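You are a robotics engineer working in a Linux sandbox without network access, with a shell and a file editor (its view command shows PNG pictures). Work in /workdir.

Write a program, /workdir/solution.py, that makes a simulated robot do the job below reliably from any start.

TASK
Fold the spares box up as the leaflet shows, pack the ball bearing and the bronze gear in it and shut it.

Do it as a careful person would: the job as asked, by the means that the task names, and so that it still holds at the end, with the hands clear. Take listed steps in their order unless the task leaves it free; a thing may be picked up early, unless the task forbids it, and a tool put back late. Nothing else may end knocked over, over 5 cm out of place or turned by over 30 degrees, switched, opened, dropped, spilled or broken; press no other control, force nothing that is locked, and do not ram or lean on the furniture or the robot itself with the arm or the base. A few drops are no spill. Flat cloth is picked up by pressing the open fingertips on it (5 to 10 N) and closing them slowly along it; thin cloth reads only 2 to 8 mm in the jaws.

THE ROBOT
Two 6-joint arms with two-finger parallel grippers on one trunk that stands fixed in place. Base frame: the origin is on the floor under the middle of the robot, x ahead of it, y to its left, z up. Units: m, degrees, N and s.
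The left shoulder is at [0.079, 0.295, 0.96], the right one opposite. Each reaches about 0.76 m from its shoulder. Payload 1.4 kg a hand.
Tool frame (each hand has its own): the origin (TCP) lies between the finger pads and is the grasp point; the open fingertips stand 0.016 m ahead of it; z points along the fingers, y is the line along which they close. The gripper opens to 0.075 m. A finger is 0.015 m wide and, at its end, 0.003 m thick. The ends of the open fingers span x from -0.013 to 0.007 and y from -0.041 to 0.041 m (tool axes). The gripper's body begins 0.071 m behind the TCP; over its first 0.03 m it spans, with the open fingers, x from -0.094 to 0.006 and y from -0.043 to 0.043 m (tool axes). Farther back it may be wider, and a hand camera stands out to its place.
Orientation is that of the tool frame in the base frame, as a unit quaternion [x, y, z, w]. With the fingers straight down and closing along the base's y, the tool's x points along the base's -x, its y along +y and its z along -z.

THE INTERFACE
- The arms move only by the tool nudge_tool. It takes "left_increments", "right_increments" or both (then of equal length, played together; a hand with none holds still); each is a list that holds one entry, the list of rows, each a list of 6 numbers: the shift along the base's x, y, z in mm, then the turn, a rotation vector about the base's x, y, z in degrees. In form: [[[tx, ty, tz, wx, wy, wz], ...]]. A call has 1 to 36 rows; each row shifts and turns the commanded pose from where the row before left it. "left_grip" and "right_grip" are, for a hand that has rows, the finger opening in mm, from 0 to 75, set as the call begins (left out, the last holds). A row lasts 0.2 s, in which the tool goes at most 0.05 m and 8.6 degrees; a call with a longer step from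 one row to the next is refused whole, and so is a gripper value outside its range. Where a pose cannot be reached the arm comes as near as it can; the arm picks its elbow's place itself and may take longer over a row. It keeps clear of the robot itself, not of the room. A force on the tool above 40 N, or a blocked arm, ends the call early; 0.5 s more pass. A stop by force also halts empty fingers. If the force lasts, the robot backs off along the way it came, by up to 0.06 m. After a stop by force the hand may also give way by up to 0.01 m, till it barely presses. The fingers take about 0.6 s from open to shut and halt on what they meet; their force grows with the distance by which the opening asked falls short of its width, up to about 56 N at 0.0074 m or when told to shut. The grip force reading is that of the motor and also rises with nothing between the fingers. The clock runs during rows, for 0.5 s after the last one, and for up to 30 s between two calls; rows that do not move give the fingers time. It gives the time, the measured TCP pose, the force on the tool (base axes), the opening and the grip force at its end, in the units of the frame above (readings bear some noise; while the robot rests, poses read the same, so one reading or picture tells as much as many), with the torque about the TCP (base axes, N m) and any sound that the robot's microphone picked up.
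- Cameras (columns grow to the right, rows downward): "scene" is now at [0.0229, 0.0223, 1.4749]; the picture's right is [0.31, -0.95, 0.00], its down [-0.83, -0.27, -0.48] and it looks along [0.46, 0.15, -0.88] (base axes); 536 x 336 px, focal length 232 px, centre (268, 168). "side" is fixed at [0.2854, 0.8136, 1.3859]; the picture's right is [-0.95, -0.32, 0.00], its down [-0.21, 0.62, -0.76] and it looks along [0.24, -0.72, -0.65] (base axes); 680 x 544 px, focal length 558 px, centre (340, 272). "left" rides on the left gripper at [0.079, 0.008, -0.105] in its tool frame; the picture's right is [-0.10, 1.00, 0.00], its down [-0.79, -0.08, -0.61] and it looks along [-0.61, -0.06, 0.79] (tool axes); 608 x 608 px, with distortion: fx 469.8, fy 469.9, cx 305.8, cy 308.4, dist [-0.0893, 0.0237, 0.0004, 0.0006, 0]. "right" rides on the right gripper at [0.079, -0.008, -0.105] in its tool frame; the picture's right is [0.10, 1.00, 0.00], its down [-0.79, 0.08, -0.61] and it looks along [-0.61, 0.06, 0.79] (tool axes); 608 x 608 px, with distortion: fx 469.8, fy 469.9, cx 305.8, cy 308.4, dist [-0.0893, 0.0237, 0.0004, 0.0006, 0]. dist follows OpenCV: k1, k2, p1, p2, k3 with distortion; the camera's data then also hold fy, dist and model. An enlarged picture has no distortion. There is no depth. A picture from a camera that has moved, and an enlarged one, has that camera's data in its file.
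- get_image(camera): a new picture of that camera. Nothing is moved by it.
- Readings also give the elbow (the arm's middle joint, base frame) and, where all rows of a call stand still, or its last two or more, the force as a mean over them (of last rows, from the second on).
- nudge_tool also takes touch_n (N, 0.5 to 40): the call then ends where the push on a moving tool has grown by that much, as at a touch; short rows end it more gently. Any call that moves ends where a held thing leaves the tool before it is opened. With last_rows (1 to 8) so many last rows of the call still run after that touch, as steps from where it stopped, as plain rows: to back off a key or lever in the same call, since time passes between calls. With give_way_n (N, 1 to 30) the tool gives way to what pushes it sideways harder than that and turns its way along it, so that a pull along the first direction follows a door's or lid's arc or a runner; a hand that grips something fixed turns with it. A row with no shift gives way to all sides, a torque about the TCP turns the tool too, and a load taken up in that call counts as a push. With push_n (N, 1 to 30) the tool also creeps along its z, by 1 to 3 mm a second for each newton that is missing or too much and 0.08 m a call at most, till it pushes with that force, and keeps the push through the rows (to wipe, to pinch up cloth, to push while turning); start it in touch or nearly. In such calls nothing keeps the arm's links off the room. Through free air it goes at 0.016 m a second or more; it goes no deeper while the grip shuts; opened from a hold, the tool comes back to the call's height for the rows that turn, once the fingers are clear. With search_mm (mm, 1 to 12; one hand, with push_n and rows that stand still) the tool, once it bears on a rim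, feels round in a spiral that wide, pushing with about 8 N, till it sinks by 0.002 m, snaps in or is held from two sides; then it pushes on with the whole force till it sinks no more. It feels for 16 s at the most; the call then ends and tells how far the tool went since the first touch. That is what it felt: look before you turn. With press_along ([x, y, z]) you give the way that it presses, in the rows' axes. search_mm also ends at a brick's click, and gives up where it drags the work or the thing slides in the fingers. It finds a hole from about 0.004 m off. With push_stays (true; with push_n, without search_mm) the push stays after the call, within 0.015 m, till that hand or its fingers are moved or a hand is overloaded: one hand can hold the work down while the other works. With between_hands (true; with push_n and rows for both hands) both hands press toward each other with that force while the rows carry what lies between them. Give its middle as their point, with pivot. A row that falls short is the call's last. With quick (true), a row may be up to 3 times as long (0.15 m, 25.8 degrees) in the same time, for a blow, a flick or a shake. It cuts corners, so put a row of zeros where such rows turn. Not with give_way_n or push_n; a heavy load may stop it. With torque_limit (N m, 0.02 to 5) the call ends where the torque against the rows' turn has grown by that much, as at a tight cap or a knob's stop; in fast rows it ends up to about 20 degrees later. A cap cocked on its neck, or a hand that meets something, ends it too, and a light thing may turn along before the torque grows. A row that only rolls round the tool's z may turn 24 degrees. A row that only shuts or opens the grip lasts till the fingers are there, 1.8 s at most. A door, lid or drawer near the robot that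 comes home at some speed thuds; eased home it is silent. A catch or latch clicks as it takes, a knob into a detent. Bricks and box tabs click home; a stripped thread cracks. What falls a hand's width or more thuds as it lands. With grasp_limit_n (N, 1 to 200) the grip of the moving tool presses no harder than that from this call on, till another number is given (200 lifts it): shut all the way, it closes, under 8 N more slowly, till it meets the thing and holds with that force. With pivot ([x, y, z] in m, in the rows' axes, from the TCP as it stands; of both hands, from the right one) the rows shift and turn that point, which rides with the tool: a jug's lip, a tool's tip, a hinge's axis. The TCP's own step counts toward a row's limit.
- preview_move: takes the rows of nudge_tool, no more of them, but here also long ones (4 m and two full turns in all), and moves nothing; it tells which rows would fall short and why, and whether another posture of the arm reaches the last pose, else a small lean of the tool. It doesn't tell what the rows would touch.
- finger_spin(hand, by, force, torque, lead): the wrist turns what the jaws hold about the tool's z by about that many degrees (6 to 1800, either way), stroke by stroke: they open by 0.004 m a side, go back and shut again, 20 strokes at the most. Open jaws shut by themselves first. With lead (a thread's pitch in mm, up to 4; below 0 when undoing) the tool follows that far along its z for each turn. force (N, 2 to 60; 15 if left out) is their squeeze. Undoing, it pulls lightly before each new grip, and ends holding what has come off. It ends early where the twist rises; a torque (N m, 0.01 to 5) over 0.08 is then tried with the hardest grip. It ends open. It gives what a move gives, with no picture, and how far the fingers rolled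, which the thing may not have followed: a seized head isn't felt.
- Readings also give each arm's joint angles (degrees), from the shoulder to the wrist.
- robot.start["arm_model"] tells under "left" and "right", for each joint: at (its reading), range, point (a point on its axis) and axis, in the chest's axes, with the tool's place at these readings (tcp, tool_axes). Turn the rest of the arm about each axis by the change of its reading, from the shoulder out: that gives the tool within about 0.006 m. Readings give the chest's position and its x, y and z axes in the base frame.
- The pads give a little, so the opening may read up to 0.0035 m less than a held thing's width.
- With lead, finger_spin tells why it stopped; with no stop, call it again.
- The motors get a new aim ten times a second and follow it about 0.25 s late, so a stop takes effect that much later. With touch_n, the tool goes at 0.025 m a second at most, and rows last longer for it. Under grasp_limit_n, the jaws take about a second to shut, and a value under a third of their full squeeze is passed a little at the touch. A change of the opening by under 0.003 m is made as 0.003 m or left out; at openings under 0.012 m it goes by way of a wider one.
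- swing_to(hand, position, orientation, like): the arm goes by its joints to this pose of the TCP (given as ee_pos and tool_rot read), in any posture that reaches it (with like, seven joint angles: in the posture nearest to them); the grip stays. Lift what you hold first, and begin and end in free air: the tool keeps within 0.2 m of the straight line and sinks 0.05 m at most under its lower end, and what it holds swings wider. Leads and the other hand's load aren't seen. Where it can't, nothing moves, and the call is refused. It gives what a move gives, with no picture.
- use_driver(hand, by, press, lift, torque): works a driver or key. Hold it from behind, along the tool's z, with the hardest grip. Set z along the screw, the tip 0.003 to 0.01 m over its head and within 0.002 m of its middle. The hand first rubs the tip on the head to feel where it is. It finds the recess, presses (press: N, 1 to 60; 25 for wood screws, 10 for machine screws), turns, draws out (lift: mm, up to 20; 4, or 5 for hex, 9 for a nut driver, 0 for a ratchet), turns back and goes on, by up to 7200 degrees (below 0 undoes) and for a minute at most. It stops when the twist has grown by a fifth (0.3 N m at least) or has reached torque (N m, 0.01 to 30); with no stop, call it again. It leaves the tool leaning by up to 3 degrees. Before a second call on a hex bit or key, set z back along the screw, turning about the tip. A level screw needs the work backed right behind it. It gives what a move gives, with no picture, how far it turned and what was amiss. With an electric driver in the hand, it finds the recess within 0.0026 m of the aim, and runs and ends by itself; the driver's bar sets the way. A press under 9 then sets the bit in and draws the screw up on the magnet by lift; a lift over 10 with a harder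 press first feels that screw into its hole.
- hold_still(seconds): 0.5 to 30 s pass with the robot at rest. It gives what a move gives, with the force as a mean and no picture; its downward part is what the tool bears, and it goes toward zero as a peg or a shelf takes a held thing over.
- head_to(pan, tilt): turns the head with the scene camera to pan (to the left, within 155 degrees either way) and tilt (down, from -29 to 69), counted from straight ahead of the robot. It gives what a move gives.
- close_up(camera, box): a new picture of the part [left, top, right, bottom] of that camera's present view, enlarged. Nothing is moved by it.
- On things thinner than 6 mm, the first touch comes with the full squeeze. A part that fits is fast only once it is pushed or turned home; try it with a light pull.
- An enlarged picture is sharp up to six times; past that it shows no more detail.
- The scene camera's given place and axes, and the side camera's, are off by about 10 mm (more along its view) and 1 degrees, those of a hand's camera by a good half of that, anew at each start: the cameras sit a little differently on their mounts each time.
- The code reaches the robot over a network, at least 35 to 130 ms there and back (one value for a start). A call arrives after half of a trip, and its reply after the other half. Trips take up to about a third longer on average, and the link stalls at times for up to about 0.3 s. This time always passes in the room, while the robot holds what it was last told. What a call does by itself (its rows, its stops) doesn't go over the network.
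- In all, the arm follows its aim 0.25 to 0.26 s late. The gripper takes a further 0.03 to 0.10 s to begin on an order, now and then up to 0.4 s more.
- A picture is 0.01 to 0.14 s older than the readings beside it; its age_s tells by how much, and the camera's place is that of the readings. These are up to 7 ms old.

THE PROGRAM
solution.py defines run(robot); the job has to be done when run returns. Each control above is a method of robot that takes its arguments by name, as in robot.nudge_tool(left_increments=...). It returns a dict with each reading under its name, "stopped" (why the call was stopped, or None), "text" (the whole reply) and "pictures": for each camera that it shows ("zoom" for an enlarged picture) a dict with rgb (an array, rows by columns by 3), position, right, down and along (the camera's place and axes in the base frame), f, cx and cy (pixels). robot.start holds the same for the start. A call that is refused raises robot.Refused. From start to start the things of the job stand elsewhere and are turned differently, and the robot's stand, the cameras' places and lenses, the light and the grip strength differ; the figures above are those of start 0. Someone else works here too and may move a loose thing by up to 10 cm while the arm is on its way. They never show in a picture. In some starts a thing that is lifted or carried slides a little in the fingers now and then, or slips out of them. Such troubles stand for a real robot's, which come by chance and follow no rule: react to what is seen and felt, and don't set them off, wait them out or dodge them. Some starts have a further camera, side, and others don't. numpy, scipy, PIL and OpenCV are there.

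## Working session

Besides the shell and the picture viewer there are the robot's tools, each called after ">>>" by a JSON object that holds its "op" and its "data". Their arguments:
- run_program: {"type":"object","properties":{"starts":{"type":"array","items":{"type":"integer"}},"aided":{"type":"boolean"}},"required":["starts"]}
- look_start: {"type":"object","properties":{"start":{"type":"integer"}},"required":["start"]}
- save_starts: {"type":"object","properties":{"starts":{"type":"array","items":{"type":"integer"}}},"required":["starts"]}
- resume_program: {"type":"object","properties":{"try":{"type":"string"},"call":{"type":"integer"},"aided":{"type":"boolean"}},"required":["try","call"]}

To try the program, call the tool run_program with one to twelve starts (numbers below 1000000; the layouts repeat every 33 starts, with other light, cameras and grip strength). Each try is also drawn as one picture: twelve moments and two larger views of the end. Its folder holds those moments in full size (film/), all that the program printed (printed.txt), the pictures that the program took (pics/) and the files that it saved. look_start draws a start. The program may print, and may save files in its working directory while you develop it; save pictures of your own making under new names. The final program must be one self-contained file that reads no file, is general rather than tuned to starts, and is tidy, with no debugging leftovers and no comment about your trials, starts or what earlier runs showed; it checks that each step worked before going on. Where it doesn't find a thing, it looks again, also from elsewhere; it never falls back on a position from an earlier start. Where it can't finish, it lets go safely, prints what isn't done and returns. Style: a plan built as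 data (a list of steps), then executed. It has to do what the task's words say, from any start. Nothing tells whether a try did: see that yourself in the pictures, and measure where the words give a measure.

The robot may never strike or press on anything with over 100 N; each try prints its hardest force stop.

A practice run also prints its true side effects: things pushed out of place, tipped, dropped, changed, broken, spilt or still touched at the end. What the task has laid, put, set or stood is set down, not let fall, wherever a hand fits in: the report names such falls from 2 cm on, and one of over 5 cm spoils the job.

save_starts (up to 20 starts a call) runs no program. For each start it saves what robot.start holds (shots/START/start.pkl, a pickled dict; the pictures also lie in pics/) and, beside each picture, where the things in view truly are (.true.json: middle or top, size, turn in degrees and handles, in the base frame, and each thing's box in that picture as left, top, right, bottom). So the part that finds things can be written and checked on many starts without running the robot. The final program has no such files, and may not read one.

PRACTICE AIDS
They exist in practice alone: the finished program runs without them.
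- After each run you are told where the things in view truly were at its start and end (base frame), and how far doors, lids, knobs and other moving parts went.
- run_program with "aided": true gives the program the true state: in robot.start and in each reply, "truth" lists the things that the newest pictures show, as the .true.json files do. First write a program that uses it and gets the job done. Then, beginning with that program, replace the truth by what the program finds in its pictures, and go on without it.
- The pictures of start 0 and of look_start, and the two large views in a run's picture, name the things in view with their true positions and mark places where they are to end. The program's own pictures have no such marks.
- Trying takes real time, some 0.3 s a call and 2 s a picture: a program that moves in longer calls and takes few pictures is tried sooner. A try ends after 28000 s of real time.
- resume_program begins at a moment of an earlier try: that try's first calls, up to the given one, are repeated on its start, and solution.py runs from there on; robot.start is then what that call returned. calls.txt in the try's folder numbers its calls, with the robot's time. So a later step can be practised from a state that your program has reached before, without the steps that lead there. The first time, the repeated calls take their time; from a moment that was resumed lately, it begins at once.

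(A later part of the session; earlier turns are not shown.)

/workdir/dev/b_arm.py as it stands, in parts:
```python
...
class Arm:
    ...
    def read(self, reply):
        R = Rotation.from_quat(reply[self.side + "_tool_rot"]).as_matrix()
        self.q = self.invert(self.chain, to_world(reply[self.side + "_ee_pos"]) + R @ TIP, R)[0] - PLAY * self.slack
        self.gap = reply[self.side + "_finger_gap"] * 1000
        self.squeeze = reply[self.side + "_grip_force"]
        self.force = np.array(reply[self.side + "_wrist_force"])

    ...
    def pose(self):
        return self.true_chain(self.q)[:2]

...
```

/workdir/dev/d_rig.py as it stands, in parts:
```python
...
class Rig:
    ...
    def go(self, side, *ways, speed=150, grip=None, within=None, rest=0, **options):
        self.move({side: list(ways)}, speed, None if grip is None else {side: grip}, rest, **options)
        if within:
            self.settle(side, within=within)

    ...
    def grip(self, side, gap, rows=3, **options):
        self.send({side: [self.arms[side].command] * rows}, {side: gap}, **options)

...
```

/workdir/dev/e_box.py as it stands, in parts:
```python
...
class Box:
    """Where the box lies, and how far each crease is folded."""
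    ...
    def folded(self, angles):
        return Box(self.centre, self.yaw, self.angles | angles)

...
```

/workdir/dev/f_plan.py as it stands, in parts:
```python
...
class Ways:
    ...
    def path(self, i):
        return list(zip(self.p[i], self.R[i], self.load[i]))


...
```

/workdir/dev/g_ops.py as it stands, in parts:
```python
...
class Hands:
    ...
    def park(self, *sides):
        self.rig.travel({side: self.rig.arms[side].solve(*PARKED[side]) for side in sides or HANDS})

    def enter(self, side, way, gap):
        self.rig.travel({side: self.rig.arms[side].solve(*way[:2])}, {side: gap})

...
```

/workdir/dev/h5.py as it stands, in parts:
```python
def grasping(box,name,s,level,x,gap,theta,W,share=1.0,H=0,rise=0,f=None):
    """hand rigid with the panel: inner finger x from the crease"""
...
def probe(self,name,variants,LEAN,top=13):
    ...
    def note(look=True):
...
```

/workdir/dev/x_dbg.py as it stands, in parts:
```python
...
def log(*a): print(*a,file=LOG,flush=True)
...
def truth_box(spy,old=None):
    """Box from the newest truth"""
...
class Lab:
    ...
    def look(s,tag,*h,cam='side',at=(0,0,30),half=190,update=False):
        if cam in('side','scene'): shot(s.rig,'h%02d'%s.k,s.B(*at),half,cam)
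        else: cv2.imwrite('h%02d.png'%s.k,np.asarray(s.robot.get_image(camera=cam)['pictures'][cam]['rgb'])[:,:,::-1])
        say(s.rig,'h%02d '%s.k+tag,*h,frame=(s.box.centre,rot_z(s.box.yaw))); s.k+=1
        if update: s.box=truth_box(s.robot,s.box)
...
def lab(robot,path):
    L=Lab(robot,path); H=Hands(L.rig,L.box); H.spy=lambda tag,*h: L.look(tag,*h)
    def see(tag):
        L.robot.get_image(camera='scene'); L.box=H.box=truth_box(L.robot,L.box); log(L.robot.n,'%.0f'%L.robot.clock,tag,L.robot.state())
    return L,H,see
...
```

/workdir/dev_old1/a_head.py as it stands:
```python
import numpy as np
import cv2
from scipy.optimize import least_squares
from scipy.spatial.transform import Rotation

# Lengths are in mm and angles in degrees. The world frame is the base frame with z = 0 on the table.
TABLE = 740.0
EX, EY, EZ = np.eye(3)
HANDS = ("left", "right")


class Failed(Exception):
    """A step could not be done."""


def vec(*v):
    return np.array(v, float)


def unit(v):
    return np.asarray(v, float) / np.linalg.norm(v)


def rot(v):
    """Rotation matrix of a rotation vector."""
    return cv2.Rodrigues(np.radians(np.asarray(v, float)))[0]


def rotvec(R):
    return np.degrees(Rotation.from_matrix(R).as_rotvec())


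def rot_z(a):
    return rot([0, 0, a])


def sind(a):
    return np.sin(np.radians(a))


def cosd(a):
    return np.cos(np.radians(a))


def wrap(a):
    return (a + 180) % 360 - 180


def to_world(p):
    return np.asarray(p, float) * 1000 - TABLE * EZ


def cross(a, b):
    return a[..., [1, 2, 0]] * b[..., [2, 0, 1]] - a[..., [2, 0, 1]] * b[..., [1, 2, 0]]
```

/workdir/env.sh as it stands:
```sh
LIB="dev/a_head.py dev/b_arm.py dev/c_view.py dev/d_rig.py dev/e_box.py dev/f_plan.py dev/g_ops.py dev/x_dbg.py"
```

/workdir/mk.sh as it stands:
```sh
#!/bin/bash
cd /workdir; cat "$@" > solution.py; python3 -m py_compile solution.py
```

View /workdir/start0/pics/000_side.png

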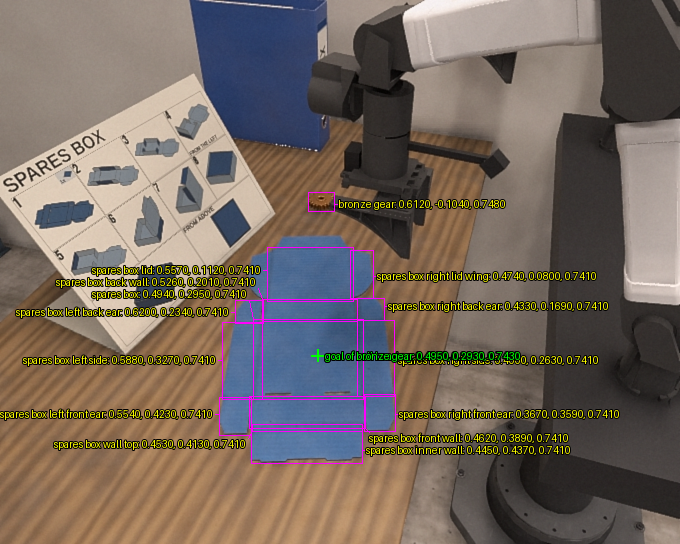

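```bash
cd /workdir; ls pics; ./L 40; cat dev/h6.py | head -80; cat dev/e4.py
```

```text
m.png
m2.png
rect.png
scenes0.png
scenes1.png
/workdir/runs/048_start6
64 107 start box [409, 123, 1] -19.0
probe right side left score 0.25 lean 0 s 22
dict_values([21, 0.55, 2.5, 4, 5.5, 17, 6]) r-3.4 g43.3 S3 F9 | -1.2 -0.1 0.3 0.9 | r-2.3 g41.4 S11 F17 | r8.9 g39.1 S0 F15 th0.3 | r-3.2 g52.1 S0 F4 th-0.2
   ## STOPPED stopped in row 5 (left hand): the held thing left the tool; the commanded pose is now the measured one
dict_values([21, 0.55, 2.5, 0, 5.5, 17, 6]) r-3.0 g43.7 S3 F8 | -1.0 0.3 0.8 | r-1.9 g41.8 S16 F18 | FAILED stopped in row 5 (left hand): the held thing left the tool; the comman | r-3.6 g52.8 S0 F3 th0.2
dict_values([21, 0.55, 2.5, 4, 4, 17, 0]) r-3.7 g42.9 S3 F10 | -1.1 0.1 0.4 | r-3.0 g41.8 S13 F19 | r9.0 g38.8 S0 F17 th0.3 | r-4.3 g52.1 S0 F4 th-0.3
dict_values([21, 0.55, 1, 4, 5.5, 17, 6]) r-3.3 g44.8 S3 F10 | -1.4 -0.2 0.5 | r-2.8 g44.1 S15 F20 | r8.6 g40.7 S0 F17 th0.3 | r-4.3 g54.0 S0 F3 th-0.3
dict_values([24, 0.55, 1, 6, 6, 19, 6]) r-3.3 g44.8 S5 F10 | -1.6 -0.4 0.6 | r-2.7 g43.3 S14 F21 | r8.7 g40.3 S0 F17 th0.1 | r-4.6 g54.3 S0 F3 th-0.3
143 221  box [346, 144, 2] -19.0 RBE 1
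probe right side left score 1.12 lean 6 s 0
dict_values([21, 0.55, 2.5, 4, 5.5, 17, 6]) r-3.1 g42.9 S3 F10 | -1.8 -0.6 0.2 0.6 | r-2.5 g41.4 S12 F19 | r10.2 g38.8 S0 F16 th0.2 | r-4.3 g52.1 S0 F3 th-0.2
dict_values([21, 0.55, 2.5, 0, 5.5, 17, 6]) r-3.3 g43.3 S2 F10 | -0.6 0.6 | r-2.7 g42.2 S11 F19 | r8.5 g41.4 S16 F17 th12.1 | r-3.1 g52.1 S0 F2 th0.1
dict_values([21, 0.55, 2.5, 4, 4, 17, 0]) r-3.2 g43.7 S3 F10 | -1.8 -0.5 0.5 | r-2.7 g42.2 S11 F19 | r10.6 g39.5 S0 F15 th0.1 | r-3.8 g52.8 S0 F2 th-0.2
dict_values([21, 0.55, 1, 4, 5.5, 17, 6]) r-2.5 g46.0 S6 F10 | -2.1 -0.6 -0.2 0.9 | r-1.6 g44.1 S14 F20 | r10.4 g40.7 S0 F17 th0.4 | r-4.7 g54.0 S0 F3 th-0.2
dict_values([24, 0.55, 1, 6, 6, 19, 6]) r-2.0 g44.8 S0 F12 | -3.3 -1.4 -0.6 0.4 | r-1.5 g41.8 S4 F20 | r10.9 g40.3 S0 F17 th0.3 | r-4.4 g53.6 S0 F3 th-0.3
237 353  box [320, 148, 2] -16.0 RBE 1
probe lid flap left score 1.22 lean 0 s 0
dict_values([21, 0.55, 2.5, 4, 5.5, 17, 6]) r-1.2 g32.7 S0 F12 | -1.5 -1.0 -0.6 -0.4 0.8 | r-0.3 g31.5 S10 F20 | r13.0 g29.3 S0 F17 th0.2 | r-2.8 g41.8 S0 F2 th-0.2
dict_values([21, 0.55, 2.5, 0, 5.5, 17, 6]) r-3.8 g33.8 S6 F12 | -0.0 0.0 0.9 | r-2.9 g33.4 S23 F21 | r10.1 g33.4 S23 F17 th14.8 | r-2.3 g42.2 S0 F3 th0.1
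dict_values([21, 0.55, 2.5, 4, 4, 17, 0]) r-3.4 g33.4 S8 F13 | -0.7 -0.6 0.4 | r-2.6 g33.4 S23 F21 | r11.1 g33.1 S23 F18 th15.8 | r-2.2 g42.2 S0 F3 th0.9
dict_values([21, 0.55, 1, 4, 5.5, 17, 6]) r-3.3 g33.8 S3 F11 | -0.9 -0.5 0.4 | r-2.7 g33.8 S16 F20 | r10.8 g33.8 S16 F18 th16.6 | r-2.6 g43.7 S0 F2 th2.1
dict_values([24, 0.55, 1, 6, 6, 19, 6]) r-3.4 g35.7 S12 F12 | -0.9 -0.7 0.3 0.3 1.0 | r-2.0 g35.0 S22 F23 | r12.0 g34.2 S16 F20 th18.6 | r-2.0 g44.1 S0 F3 th3.3
334 491  box [312, 117, 1] -17.0 RBE 1 FLAP 3
probe lid flap left score 1.01 lean -12 s 0
dict_values([21, 0.55, 2.5, 4, 5.5, 17, 6]) r-3.7 g33.1 S5 F14 | -0.5 -0.3 0.6 | r-3.1 g32.7 S17 F22 | r8.4 g32.7 S17 F19 th16.3 | r-3.6 g42.2 S0 F3 th3.4
dict_values([21, 0.55, 2.5, 0, 5.5, 17, 6]) r-3.7 g33.1 S2 F15 | -0.3 0.1 0.3 1.0 | r-2.8 g30.0 S0 F21 | r10.7 g29.3 S0 F17 th0.3 | r-2.5 g41.8 S0 F2 th2.7
dict_values([21, 0.55, 2.5, 4, 4, 17, 0]) r-3.7 g33.4 S5 F15 | -0.6 -0.4 0.4 | r-3.3 g33.1 S23 F23 | r11.1 g33.1 S22 F19 th18.6 | r-2.3 g41.8 S0 F3 th3.3
dict_values([21, 0.55, 1, 4, 5.5, 17, 6]) r-3.5 g35.3 S7 F14 | -0.5 -0.4 0.2 0.7 | r-2.6 g35.0 S22 F22 | r8.3 g33.1 S12 F20 th16.2 | r-3.5 g44.1 S0 F2 th3.6
dict_values([24, 0.55, 1, 6, 6, 19, 6]) r-3.4 g35.7 S9 F15 | -0.9 -0.6 -0.5 0.6 | r-2.4 g35.0 S23 F26 | r11.4 g33.8 S17 F21 th19.5 | r-2.4 g43.7 S0 F3 th4.0
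432 626  box [279, 42, 1] -23.0 RBE 1 FLAP 4
probe right lid wing left score 1.22 lean 0 s 13
dict_values([21, 0.55, 2.5, 4, 5.5, 17, 6]) r-4.3 g34.6 S2 F12 | -1.7 -0.3 0.6 | r-3.6 g33.4 S25 F20 | r9.2 g33.8 S11 F17 th14.1 | r-3.8 g43.7 S0 F2 th0.3
dict_values([21, 0.55, 2.5, 0, 5.5, 17, 6]) r-4.3 g34.6 S3 F12 | -0.6 0.6 | r-3.6 g33.1 S12 F20 | r4.5 g33.1 S12 F20 th8.8 | r-6.3 g43.3 S0 F2 th0.0
dict_values([21, 0.55, 2.5, 4, 4, 17, 0]) r-4.1 g35.7 S5 F12 | -1.8 -0.5 0.2 1.0 | r-3.3 g33.8 S13 F18 | r10.7 g31.5 S0 F16 th0.2 | r-3.7 g44.1 S0 F3 th-0.8
dict_values([21, 0.55, 1, 4, 5.5, 17, 6]) r-3.9 g36.9 S5 F12 | -1.5 -0.4 0.3 0.7 | r-2.9 g35.7 S15 F20 | r9.8 g35.3 S12 F17 th14.4 | r-3.4 g45.2 S0 F3 th0.8
dict_values([24, 0.55, 1, 6, 6, 19, 6]) r-4.1 g36.5 S1 F11 | -2.5 -0.6 0.2 0.5 | r-3.4 g35.7 S15 F23 | r10.2 g35.3 S13 F20 th15.8 | r-3.3 g45.6 S0 F3 th1.8
524 754  box [239, 58, 2] -22.0 RBE 1 FLAP 4 RW 2
def grasping(box,name,s,level,x,gap,theta,W,share=1.0,H=0,rise=0,f=None):
    """hand rigid with the panel: inner finger x from the crease"""
    origin,axes=box.crease(name); length=extent(name)[0]-3*(name=='inner wall')
    low=-np.degrees(2.7/gap)
    turn=rot(-theta*axes[:,1]); R=turn@rot(-low*axes[:,1])@level
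    corner=R[...,0]*np.where(R[...,2,:1]>0,FIN_EDGE[0],FIN_FRONT)
    lowest=turned(level,vecs(np.where(level[...,2,0]>0,FIN_EDGE[0],FIN_FRONT),0,0))[...,2:]
    centre=vecs((x+length)/2,s,0.1)@axes.T-lowest*EZ
    p=origin+centre@turn.T+rise*EZ
    across=R[...,1]*np.sign(R[...,1]@axes[:,0])[...,None]*gap/2
    if f is None: load=push(-W*EZ,corner+across*(1-2*share))
    else: load=push(-W*EZ-H*axes[:,0],origin+vecs(0,s,0)@axes.T+corner-(corner@EZ)[...,None]*EZ-p)+np.r_[0,0,0,-f*crease_moment(name)*axes[:,1]]
    return p,R,load
def probe(self,name,variants,LEAN,top=15):
    rig=self.rig; length=extent(name)[0]-3*(name=='inner wall')
    origin,axes=self.box.crease(name)
    s,heading,lean=grid((0,) if name=="inner wall" else (0,22,-22),(90,-90),LEAN); s=s+self.middle(name)
    level=axes@rot(vecs(lean,0,0))@rot_z(heading)@down(0)
    def works(h):
        ways=[grasping(self.box,name,s,level,4,length,t,12,f=1) for t in(0,top/2,top)]
        boxes=[self.box.folded({name:t}) for t in(0,0,top/2,top,top/2)]
        return self.ways(h,[backed(ways[0])]+ways+[backed(ways[0],80)],(60,length,length,length,60),boxes,carried(name),merit=1.2-np.abs(lean)/60-np.abs(s-self.middle(name))/200,keep=1)
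    c=self.alone(works)
    if c[0]<-5: log('no way',name,c[0]); return
    score,side,path,i=c
    log('probe',name,side,'score %.2f lean %d s %d'%(score,lean[i],s[i]))
    arm,s,level=rig.arms[side],s[i],level[i]
    def note(look=True):
        p,R=arm.pose(); y=R[:,1]*np.sign(R[:,1]@axes[:,0])
        t='r%.1f g%.1f S%.0f F%.0f'%(np.degrees(np.arcsin(y[2])),arm.gap,arm.squeeze,norm(arm.force))
        if look:
            rig.robot.get_image(camera='scene')
            if 'spares box '+name not in rig.robot.fresh: rig.robot.get_image(camera=side)
            b=self.box=truth_box(rig.robot,self.box)
            t+=' th%.1f%s'%(b.angles[name],'' if 'spares box '+name in rig.robot.fresh else '?')
        if not look:
            v=rig.hand_view(side); u,w=v.project(p).astype(int); global K
            z=rig.robot.close_up(camera=side,box=[int(u-100),int(w-100),int(u+100),int(w+100)])['pictures']['zoom']; cv2.imwrite('h%02d.png'%K,np.asarray(z['rgb'])[:,:,::-1]); K+=1
            b=truth_box(rig.robot,self.box); t+=' B%.1f z%.1f'%((p+y*arm.gap/2-b.crease(name)[0])@axes[:,0]-length,p[2])
        trace.append(t)
    self.enter(side,path[0],length+11)
    for v in variants:
        v={**dict(W1=10,W=20,share=.85,x=4.5,H=3,W2=15,step=3.05),**v}; trace=[]; x=v['x']; g0=length+11; g1=length-x; box=self.box.folded({name:0})
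        at=lambda *a,**k: grasping(box,name,s,level,x,*a,**k)
        try:
            rig.go(side,at(g0,0,0,rise=4),within=1.5,grip=g0,grasp_limit_n=200)
            rig.go(side,at(g0,0,0),at(g0,0,v['W1'],.4),speed=12); note(False)
            rig.go(side,at(g1,0,v['W1'],.4),grip=g1+.5); note(False)
            p,R=arm.pose(); shift=(p-arm.goal[0])@axes[:,0]; box=Box(box.centre+shift*axes[:,0],box.yaw)
            rig.go(side,at(g1,0,v['W'],v['share']),speed=12); note(False)
            rig.grip(side,g1+.5-v['step'],rows=2); note(False)
            p,R=arm.pose(); shift=(p-arm.goal[0])@axes[:,0]; box=Box(box.centre+shift*axes[:,0],box.yaw)
            rig.go(side,at(g1,4,v['W'],f=.3,H=v['H']/2),at(g1,top,v['W2'],f=1,H=v['H']),speed=30); note()
            rig.go(side,at(g1,2,v['W2'],f=0),speed=30)
            rig.go(side,at(g1,0,0),at(g0,0,0,rise=7),grip=g0); note()
        except Failed as e:
            trace.append('FAILED '+str(e)[20:90]); rig.go(side,at(g0,0,0,rise=15),grip=g0); note()
        log({k:v[k] for k in('W1','W','share','x','H','W2','step')}.values(),' | '.join(trace))
    rig.go(side,path[-1]); self.park(side)
def run(robot):
    L,H,see=lab(robot,'017_start6/drag')
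    H.park(); see('start')
    V=[{}]
    for name,lean in(('right side',(0,6,-6)),('lid flap',(12,-12)),('lid flap',(0,))):
        try: probe(H,name,V,lean); see('')
        except Failed as e: log('FAILED',e); L.look('f'); H.park()
K=0
def run(robot):
    robot=Spy(robot); rig=Rig(robot); rig.side=View(robot.start['pictures']['side'])
    c,yaw=truth_flat(robot.start['truth']); Rb=rot_z(yaw); P,W=outline_points(); P=c+P@Rb.T; W=W@Rb.T
    rig.c,rig.yaw=c,yaw
    home={'left':vec(300,380,170),'right':vec(280,-340,170)}
    rig.move({h:[(home[h],down(0))] for h in HANDS}); rig.settle(*HANDS,within=3)
    for h in HANDS:
        a=rig.arms[h]; views=[]; s=-1 if h=='left' else 1
        for dx,dy,z,hd,lean in [(0,0,110,20,(-10,-10,0)),(-20,40,70,60,(-10,-15,0)),(10,-70,80,-10,(-15,0,0)),(-60,0,60,90,(0,-15,0)),(30,0,60,90,(-20,-20,0)),(-40,-30,60,-30,(0,0,0)),(-40,0,50,30,(0,-10,0))]:
            n0=robot.n
            rig.go(h,(vec(c[0]+dx,c[1]+dy*s,z),down(hd*s,vec(lean[0],lean[1]*s,0)))); e0=a.pose()[0]-a.goal[0]
            rig.settle(h); e1=a.pose()[0]-a.goal[0]
            v=rig.hand_view(h); p0=v.p+v.R@(a.mount()[1].T@-a.mount()[0]); views.append(v); ok=rig.sight(h,v,P,W)
            log(h,robot.n-n0-1,e0,e1,ok,'surprise',v.p+v.R@(a.mount()[1].T@-a.mount()[0])-p0)
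            if len(views)==3: log('tips',rig.sight_fingertips(h,views))
            a.calibrate(); a.goal=None
        log(np.array2string(a.error,precision=2)); log(a.sag*10)
        rig.go(h,(home[h],down(0)),within=3)
    save(rig,rig,'cal')
```

```bash
cd /workdir; python3 - <<'E'
s=open('dev/h5.py').read()
head=s[:s.index("    self.enter(side,path[0],length+11)")]
body='''    self.enter(side,path[0],length+11)
    def roll(): R=arm.pose()[1]; return np.degrees(np.arcsin(R[2,1]*np.sign(R[:,1]@axes[:,0])))
    for v in variants:
        tag=v; v={**dict(W1=9,W=21,x=2.5,H=1,W2=17,share=.5,mid=0,sweep=0,first=1),**v}; trace=[]; x=v['x']; g1=length-x; g0=g1+10; box=self.box.folded({name:0})
        at=lambda *a,**k: grasping(box,name,s,level,x,*a,**k)
        def moved(d): return Box(box.centre+d*axes[:,0],box.yaw)
        try:
            box=moved(1)
            rig.go(side,at(g0,0,0,rise=4),within=1.5,grip=g0,grasp_limit_n=200)
            rig.go(side,at(g0,0,0),at(g0,0,v['W1'],.4),speed=12)
            if v['sweep']:
                r0=roll(); rr=[]
                for sh in (.1,.2,.3,.4,.5,.6,.7,.8,.9,1,1.1,1.2,1.3,1.1,.9,.7,.5,.3,.1,-.1):
                    rig.go(side,at(g0,0,v['W'],sh),speed=12); rr.append('%.1f:%.1f'%(sh,roll()-r0))
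                log('sweep r0 %.1f'%r0,' '.join(rr)); rig.go(side,at(g0,0,0),at(g0,0,0,rise=7)); continue
            box=moved(-3)
            rig.go(side,at(g1+5,0,v['W1'],.4),grip=g1+5)
            rig.go(side,at(g1,0,v['W1'],.4),grip=g1+.5); note(False)
            p,R=arm.pose(); box=moved((p-arm.goal[0])@axes[:,0])
            rig.go(side,at(g1,0,v['W'],v['share']),speed=12); note(False)
            if v['first']: rig.grip(side,arm.opening-3.05,rows=2); note(False)
            p,R=arm.pose(); box=moved((p-arm.goal[0])@axes[:,0])
            if v['mid']:
                rig.go(side,at(g1,v['mid'],v['W'],f=.2,H=v['H']),speed=20); note()
                rig.grip(side,arm.opening-3.05,rows=2); note(False)
            else: rig.go(side,at(g1,4,v['W'],f=.3,H=v['H']),speed=20)
            rig.go(side,at(g1,top,v['W2'],f=1,H=v['H']),speed=30); note()
            rig.go(side,at(g1,2,v['W2'],f=0),speed=30)
            rig.go(side,at(g1,0,0),at(g0,0,0,rise=7),grip=g0); rig.robot.get_image(camera='scene'); self.box=truth_box(rig.robot,self.box)
        except Failed as e:
            trace.append('FAILED '+str(e)[20:70]); rig.go(side,at(g0,0,0,rise=15),grip=g0); note()
        log(tag,' | '.join(trace))
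    rig.go(side,path[-1]); self.park(side)
def run(robot):
    L,H,see=lab(robot,'017_start6/drag')
    H.park(); see('start')
    V=[dict(sweep=1)]+[dict(share=.8),dict(share=.5),dict(share=.5,mid=2,x=0),dict(share=.7,mid=2,x=0),dict(share=.5,mid=2,x=0,first=0)]*2
    for name,lean in(('right side',(0,6,-6)),('left side',(0,))):
        try: probe(H,name,V,lean); see('')
        except Failed as e: log('FAILED',e); L.look('f'); H.park()
'''
open('dev/h7.py','w').write(head+body)
E
. ./env.sh; ./mk.sh $LIB dev/h7.py
```

```text
(no output)
```

>>> {"op": "resume_program", "data": {"try": "017_start6", "call": 62, "aided": true}}

```text
start 6: the program ran to its end; ended at 564 s after 342 calls; force stops 2, the hardest at 40 N; side effects: none; picture: runs/049_start6/film.png
truly, at the start (base frame, m): spares box middle [0.448, 0.044, 0.741], turned -16.0 degrees; ball bearing middle [0.58, -0.178, 0.749], turned -97.0 degrees; spares box inside top [0.449, 0.046, 0.743], turned -16.0 degrees; bronze gear middle [0.361, -0.182, 0.748], turned 30.0 degrees; spares box left side middle [0.353, 0.072, 0.741], turned to 0.0 degrees (shut 90.0, open 0.0); spares box left back ear middle [0.382, 0.167, 0.741], turned to 0.0 degrees (shut 90.0, open 0.0); spares box inner wall middle [0.406, -0.101, 0.741], turned to 0.0 degrees (shut 90.0, open 0.0); spares box left front ear middle [0.325, -0.026, 0.741], turned to -0.0 degrees (shut 90.0, open 0.0); spares box wall top middle [0.413, -0.076, 0.741], turned to -0.0 degrees (shut 90.0, open 0.0); spares box front wall middle [0.42, -0.051, 0.741], turned to -0.0 degrees (shut 90.0, open 0.0); spares box back wall middle [0.477, 0.139, 0.741], turned to -0.0 degrees (shut 90.0, open 0.0); spares box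 left lid wing middle [0.419, 0.257, 0.741], turned to 0.0 degrees (shut 90.0, open 0.0); spares box right front ear middle [0.515, -0.082, 0.741], turned to -0.0 degrees (shut 90.0, open 0.0); spares box lid middle [0.503, 0.229, 0.741], turned to 0.0 degrees (shut 90.0, open 0.0); spares box right side middle [0.544, 0.016, 0.741], turned to 0.0 degrees (shut 90.0, open 0.0); spares box right back ear middle [0.571, 0.111, 0.741], turned to 0.0 degrees (shut 90.0, open 0.0)
truly, at the end (base frame, m): spares box middle [0.426, 0.12, 0.741], turned -18.0 degrees; ball bearing middle [0.58, -0.178, 0.749], turned -97.0 degrees; spares box inside top [0.426, 0.121, 0.743], turned -18.0 degrees; bronze gear middle [0.361, -0.182, 0.748], turned 30.0 degrees; spares box left lid wing middle [0.401, 0.334, 0.742], turned to 0.2 degrees (shut 90.0, open 0.0); spares box left back ear middle [0.362, 0.244, 0.742], turned to 0.4 degrees (shut 90.0, open 0.0); spares box left side middle [0.331, 0.15, 0.742], turned to 1.4 degrees (shut 90.0, open 0.0); spares box lid middle [0.485, 0.304, 0.742], turned to -0.1 degrees (shut 90.0, open 0.0); spares box back wall middle [0.456, 0.214, 0.742], turned to 0.1 degrees (shut 90.0, open 0.0); spares box lid flap middle [0.512, 0.389, 0.742], turned to 0.0 degrees (shut 90.0, open 0.0); priming bung middle [0.33, 0.605, 0.756], turned -90.0 degrees; spares box left front ear middle [0.3, 0.053, 0.742], turned to 0.5 degrees (shut 90.0, open 0.0); spares box right lid wing middle [0.57, 0.279, 0.742], turned to 0.0 degrees (shut 90.0, open 0.0); spares box right back ear middle [0.55, 0.184, 0.742], turned to 0.6 degrees (shut 90.0, open 0.0); spares box inner wall middle [0.38, -0.024, 0.742], turned to -0.1 degrees (shut 90.0,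 open 0.0); black thumb nut middle [0.395, 0.635, 0.747], turned -90.0 degrees
truly, parts that move: spares box left side turns from 90 (shut) to 0 (open) degrees: 0 at the start, 0 to 13.5 on the way, 1.4 at the end; spares box left back ear turns from 90 (shut) to 0 (open) degrees: 0 at the start, 0 to 0.4 on the way, 0.4 at the end; spares box inner wall turns from 90 (shut) to 0 (open) degrees: 0 at the start, -0.1 to 0 on the way, -0.1 at the end; spares box left front ear turns from 90 (shut) to 0 (open) degrees: -0 at the start, -0 to 0.6 on the way, 0.5 at the end; spares box wall top turns from 90 (shut) to 0 (open) degrees: -0 at the start, -0.1 to -0 on the way, -0 at the end; spares box front wall turns from 90 (shut) to 0 (open) degrees: -0 at the start, -0 to 0.7 on the way, 0.7 at the end; spares box back wall turns from 90 (shut) to 0 (open) degrees: -0 at the start, -0 to 0.4 on the way, 0.1 at the end; spares box left lid wing turns from 90 (shut) to 0 (open) degrees: 0 at the start, 0 to 0.2 on the way, 0.2 at the end
```

```bash
cd /workdir; ./L 40
```

```text
/workdir/runs/049_start6
64 107 start box [409, 123, 1] -19.0
probe right side left score 0.36 lean -6 s -22
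sweep r0 -2.8 0.1:-0.4 0.2:-0.7 0.3:-0.6 0.4:-0.6 0.5:-0.6 0.6:-0.6 0.7:-0.5 0.8:-0.3 0.9:-0.4 1.0:-0.4 1.1:-0.2 1.2:-0.2 1.3:-0.1 1.1:-0.2 0.9:-0.2 0.7:-0.3 0.5:-0.3 0.3:-0.3 0.1:-0.5 -0.1:-0.7
{'share': 0.8} r-3.4 g43.3 S1 F9 | r-3.8 g43.3 S0 F23 | r-3.7 g40.7 S3 F22 | r9.4 g39.9 S0 F14 th0.1
{'share': 0.5} r-3.0 g43.3 S1 F10 | r-4.0 g43.3 S0 F22 | r-3.8 g40.7 S1 F21 | r9.4 g39.9 S0 F14 th0.1
{'share': 0.5, 'mid': 2, 'x': 0} r-2.6 g46.0 S0 F9 | r-3.7 g45.6 S0 F21 | r-3.6 g43.3 S4 F22 | r-1.3 g43.3 S4 F18 th2.0 | r-1.0 g41.0 S11 F18 | r9.9 g41.0 S11 F14 th13.4
{'share': 0.7, 'mid': 2, 'x': 0} r-2.7 g45.2 S0 F9 | r-3.6 g45.2 S0 F23 | r-3.4 g43.3 S7 F23 | r-1.0 g43.3 S7 F18 th2.7 | r-0.8 g41.0 S11 F17 | r9.9 g41.0 S11 F14 th13.8
{'share': 0.5, 'mid': 2, 'x': 0, 'first': 0} r-3.2 g45.6 S2 F9 | r-3.8 g44.8 S0 F22 | r-1.4 g44.8 S0 F18 th0.4 | r-1.0 g43.7 S9 F18 | r9.3 g41.8 S0 F14 th1.1
{'share': 0.8} r-3.2 g42.6 S0 F10 | r-4.0 g42.6 S0 F24 | r-3.8 g39.9 S3 F22 | r9.4 g39.1 S0 F15 th0.0
{'share': 0.5} r-3.1 g42.9 S1 F9 | r-3.9 g42.6 S0 F21 | r-3.9 g40.3 S2 F21 | r9.6 g39.5 S0 F14 th0.1
{'share': 0.5, 'mid': 2, 'x': 0} r-3.1 g45.6 S2 F8 | r-3.6 g45.2 S0 F22 | r-3.4 g43.3 S6 F22 | r-1.2 g43.3 S6 F18 th2.1 | r-1.0 g41.0 S10 F18 | r9.9 g41.0 S11 F15 th13.4
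{'share': 0.7, 'mid': 2, 'x': 0} r-2.9 g45.2 S1 F9 | r-3.6 g45.2 S0 F22 | r-3.6 g42.9 S6 F22 | r-1.4 g42.9 S5 F17 th2.2 | r-0.9 g40.7 S9 F19 | r9.8 g40.7 S10 F14 th13.5
{'share': 0.5, 'mid': 2, 'x': 0, 'first': 0} r-3.0 g46.4 S3 F10 | r-4.0 g45.2 S0 F22 | r-1.3 g45.6 S0 F18 th0.1 | r-0.9 g44.5 S11 F18 | r9.4 g42.6 S0 F15 th0.3
243 345  box [410, 123, 2] -20.0 RBE 1
probe left side left score 1.22 lean 0 s 0
sweep r0 -3.0 0.1:-0.0 0.2:-0.0 0.3:0.1 0.4:0.1 0.5:0.4 0.6:0.5 0.7:0.7 0.8:0.9 0.9:1.0 1.0:1.2 1.1:1.2 1.2:1.4 1.3:1.4 1.1:1.4 0.9:0.9 0.7:0.3 0.5:0.2 0.3:0.2 0.1:0.0 -0.1:-0.0
{'share': 0.8} r-3.6 g44.5 S8 F14 | r-3.0 g44.5 S8 F25 | r-3.0 g41.4 S13 F25 | r8.5 g41.4 S12 F20 th12.0
{'share': 0.5} r-3.4 g45.2 S13 F13 | r-3.1 g45.2 S12 F25 | r-3.0 g41.8 S14 F24 | r8.7 g41.8 S15 F19 th12.6
{'share': 0.5, 'mid': 2, 'x': 0} r-3.0 g47.1 S10 F13 | r-3.0 g47.1 S11 F23 | r-3.2 g44.5 S13 F24 | r-1.5 g44.5 S12 F24 th2.1 | r-1.2 g41.8 S14 F22 | r9.2 g41.8 S13 F21 th13.0
{'share': 0.7, 'mid': 2, 'x': 0} r-2.8 g47.5 S12 F14 | r-2.6 g47.5 S12 F25 | r-2.8 g44.8 S14 F25 | r-1.3 g44.8 S13 F25 th2.3 | r-1.1 g41.8 S16 F24 | r9.2 g41.8 S16 F21 th12.9
   ## STOPPED stopped in row 2 (left hand): the force on the tool passed its limit at 40 N (the readings are from after the stop); the commanded pose is now the measured one
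{'share': 0.5, 'mid': 2, 'x': 0, 'first': 0} FAILED stopped in row 2 (left hand): the force on the too | r-3.5 g54.3 S0 F2 th0.6
   ## STOPPED stopped in row 1 (left hand): the force on the tool passed its limit at 40 N (the readings are from after the stop); the commanded pose is now the measured one
{'share': 0.8} r-3.1 g44.5 S7 F12 | r-2.8 g44.5 S7 F23 | FAILED stopped in row 1 (left hand): the force on the too | r-3.1 g52.4 S0 F3 th0.5
{'share': 0.5} r-3.1 g44.5 S9 F11 | r-3.1 g44.5 S9 F24 | r-3.1 g42.6 S16 F24 | r9.0 g42.2 S14 F20 th12.9
{'share': 0.5, 'mid': 2, 'x': 0} r-3.1 g46.4 S6 F14 | r-2.8 g46.4 S6 F26 | r-2.8 g46.4 S23 F26 | r-1.6 g46.0 S22 F23 th1.9 | r-0.9 g38.0 S10 F24 | r9.9 g39.1 S0 F20 th0.1
{'share': 0.7, 'mid': 2, 'x': 0} r-2.9 g47.5 S12 F13 | r-2.8 g47.5 S12 F23 | r-2.9 g44.8 S15 F25 | r-1.7 g44.8 S14 F24 th1.7 | r-1.2 g41.4 S16 F23 | r9.6 g41.4 S16 F20 th13.5
{'share': 0.5, 'mid': 2, 'x': 0, 'first': 0} r-2.9 g47.1 S11 F12 | r-3.0 g47.1 S11 F23 | r-1.4 g47.1 S11 F23 th1.8 | r-0.7 g44.5 S13 F24 | r9.6 g44.1 S11 F21 th13.4
404 564  box [426, 120, 1] -18.0 LS 1 RBE 1 FW 1?
```

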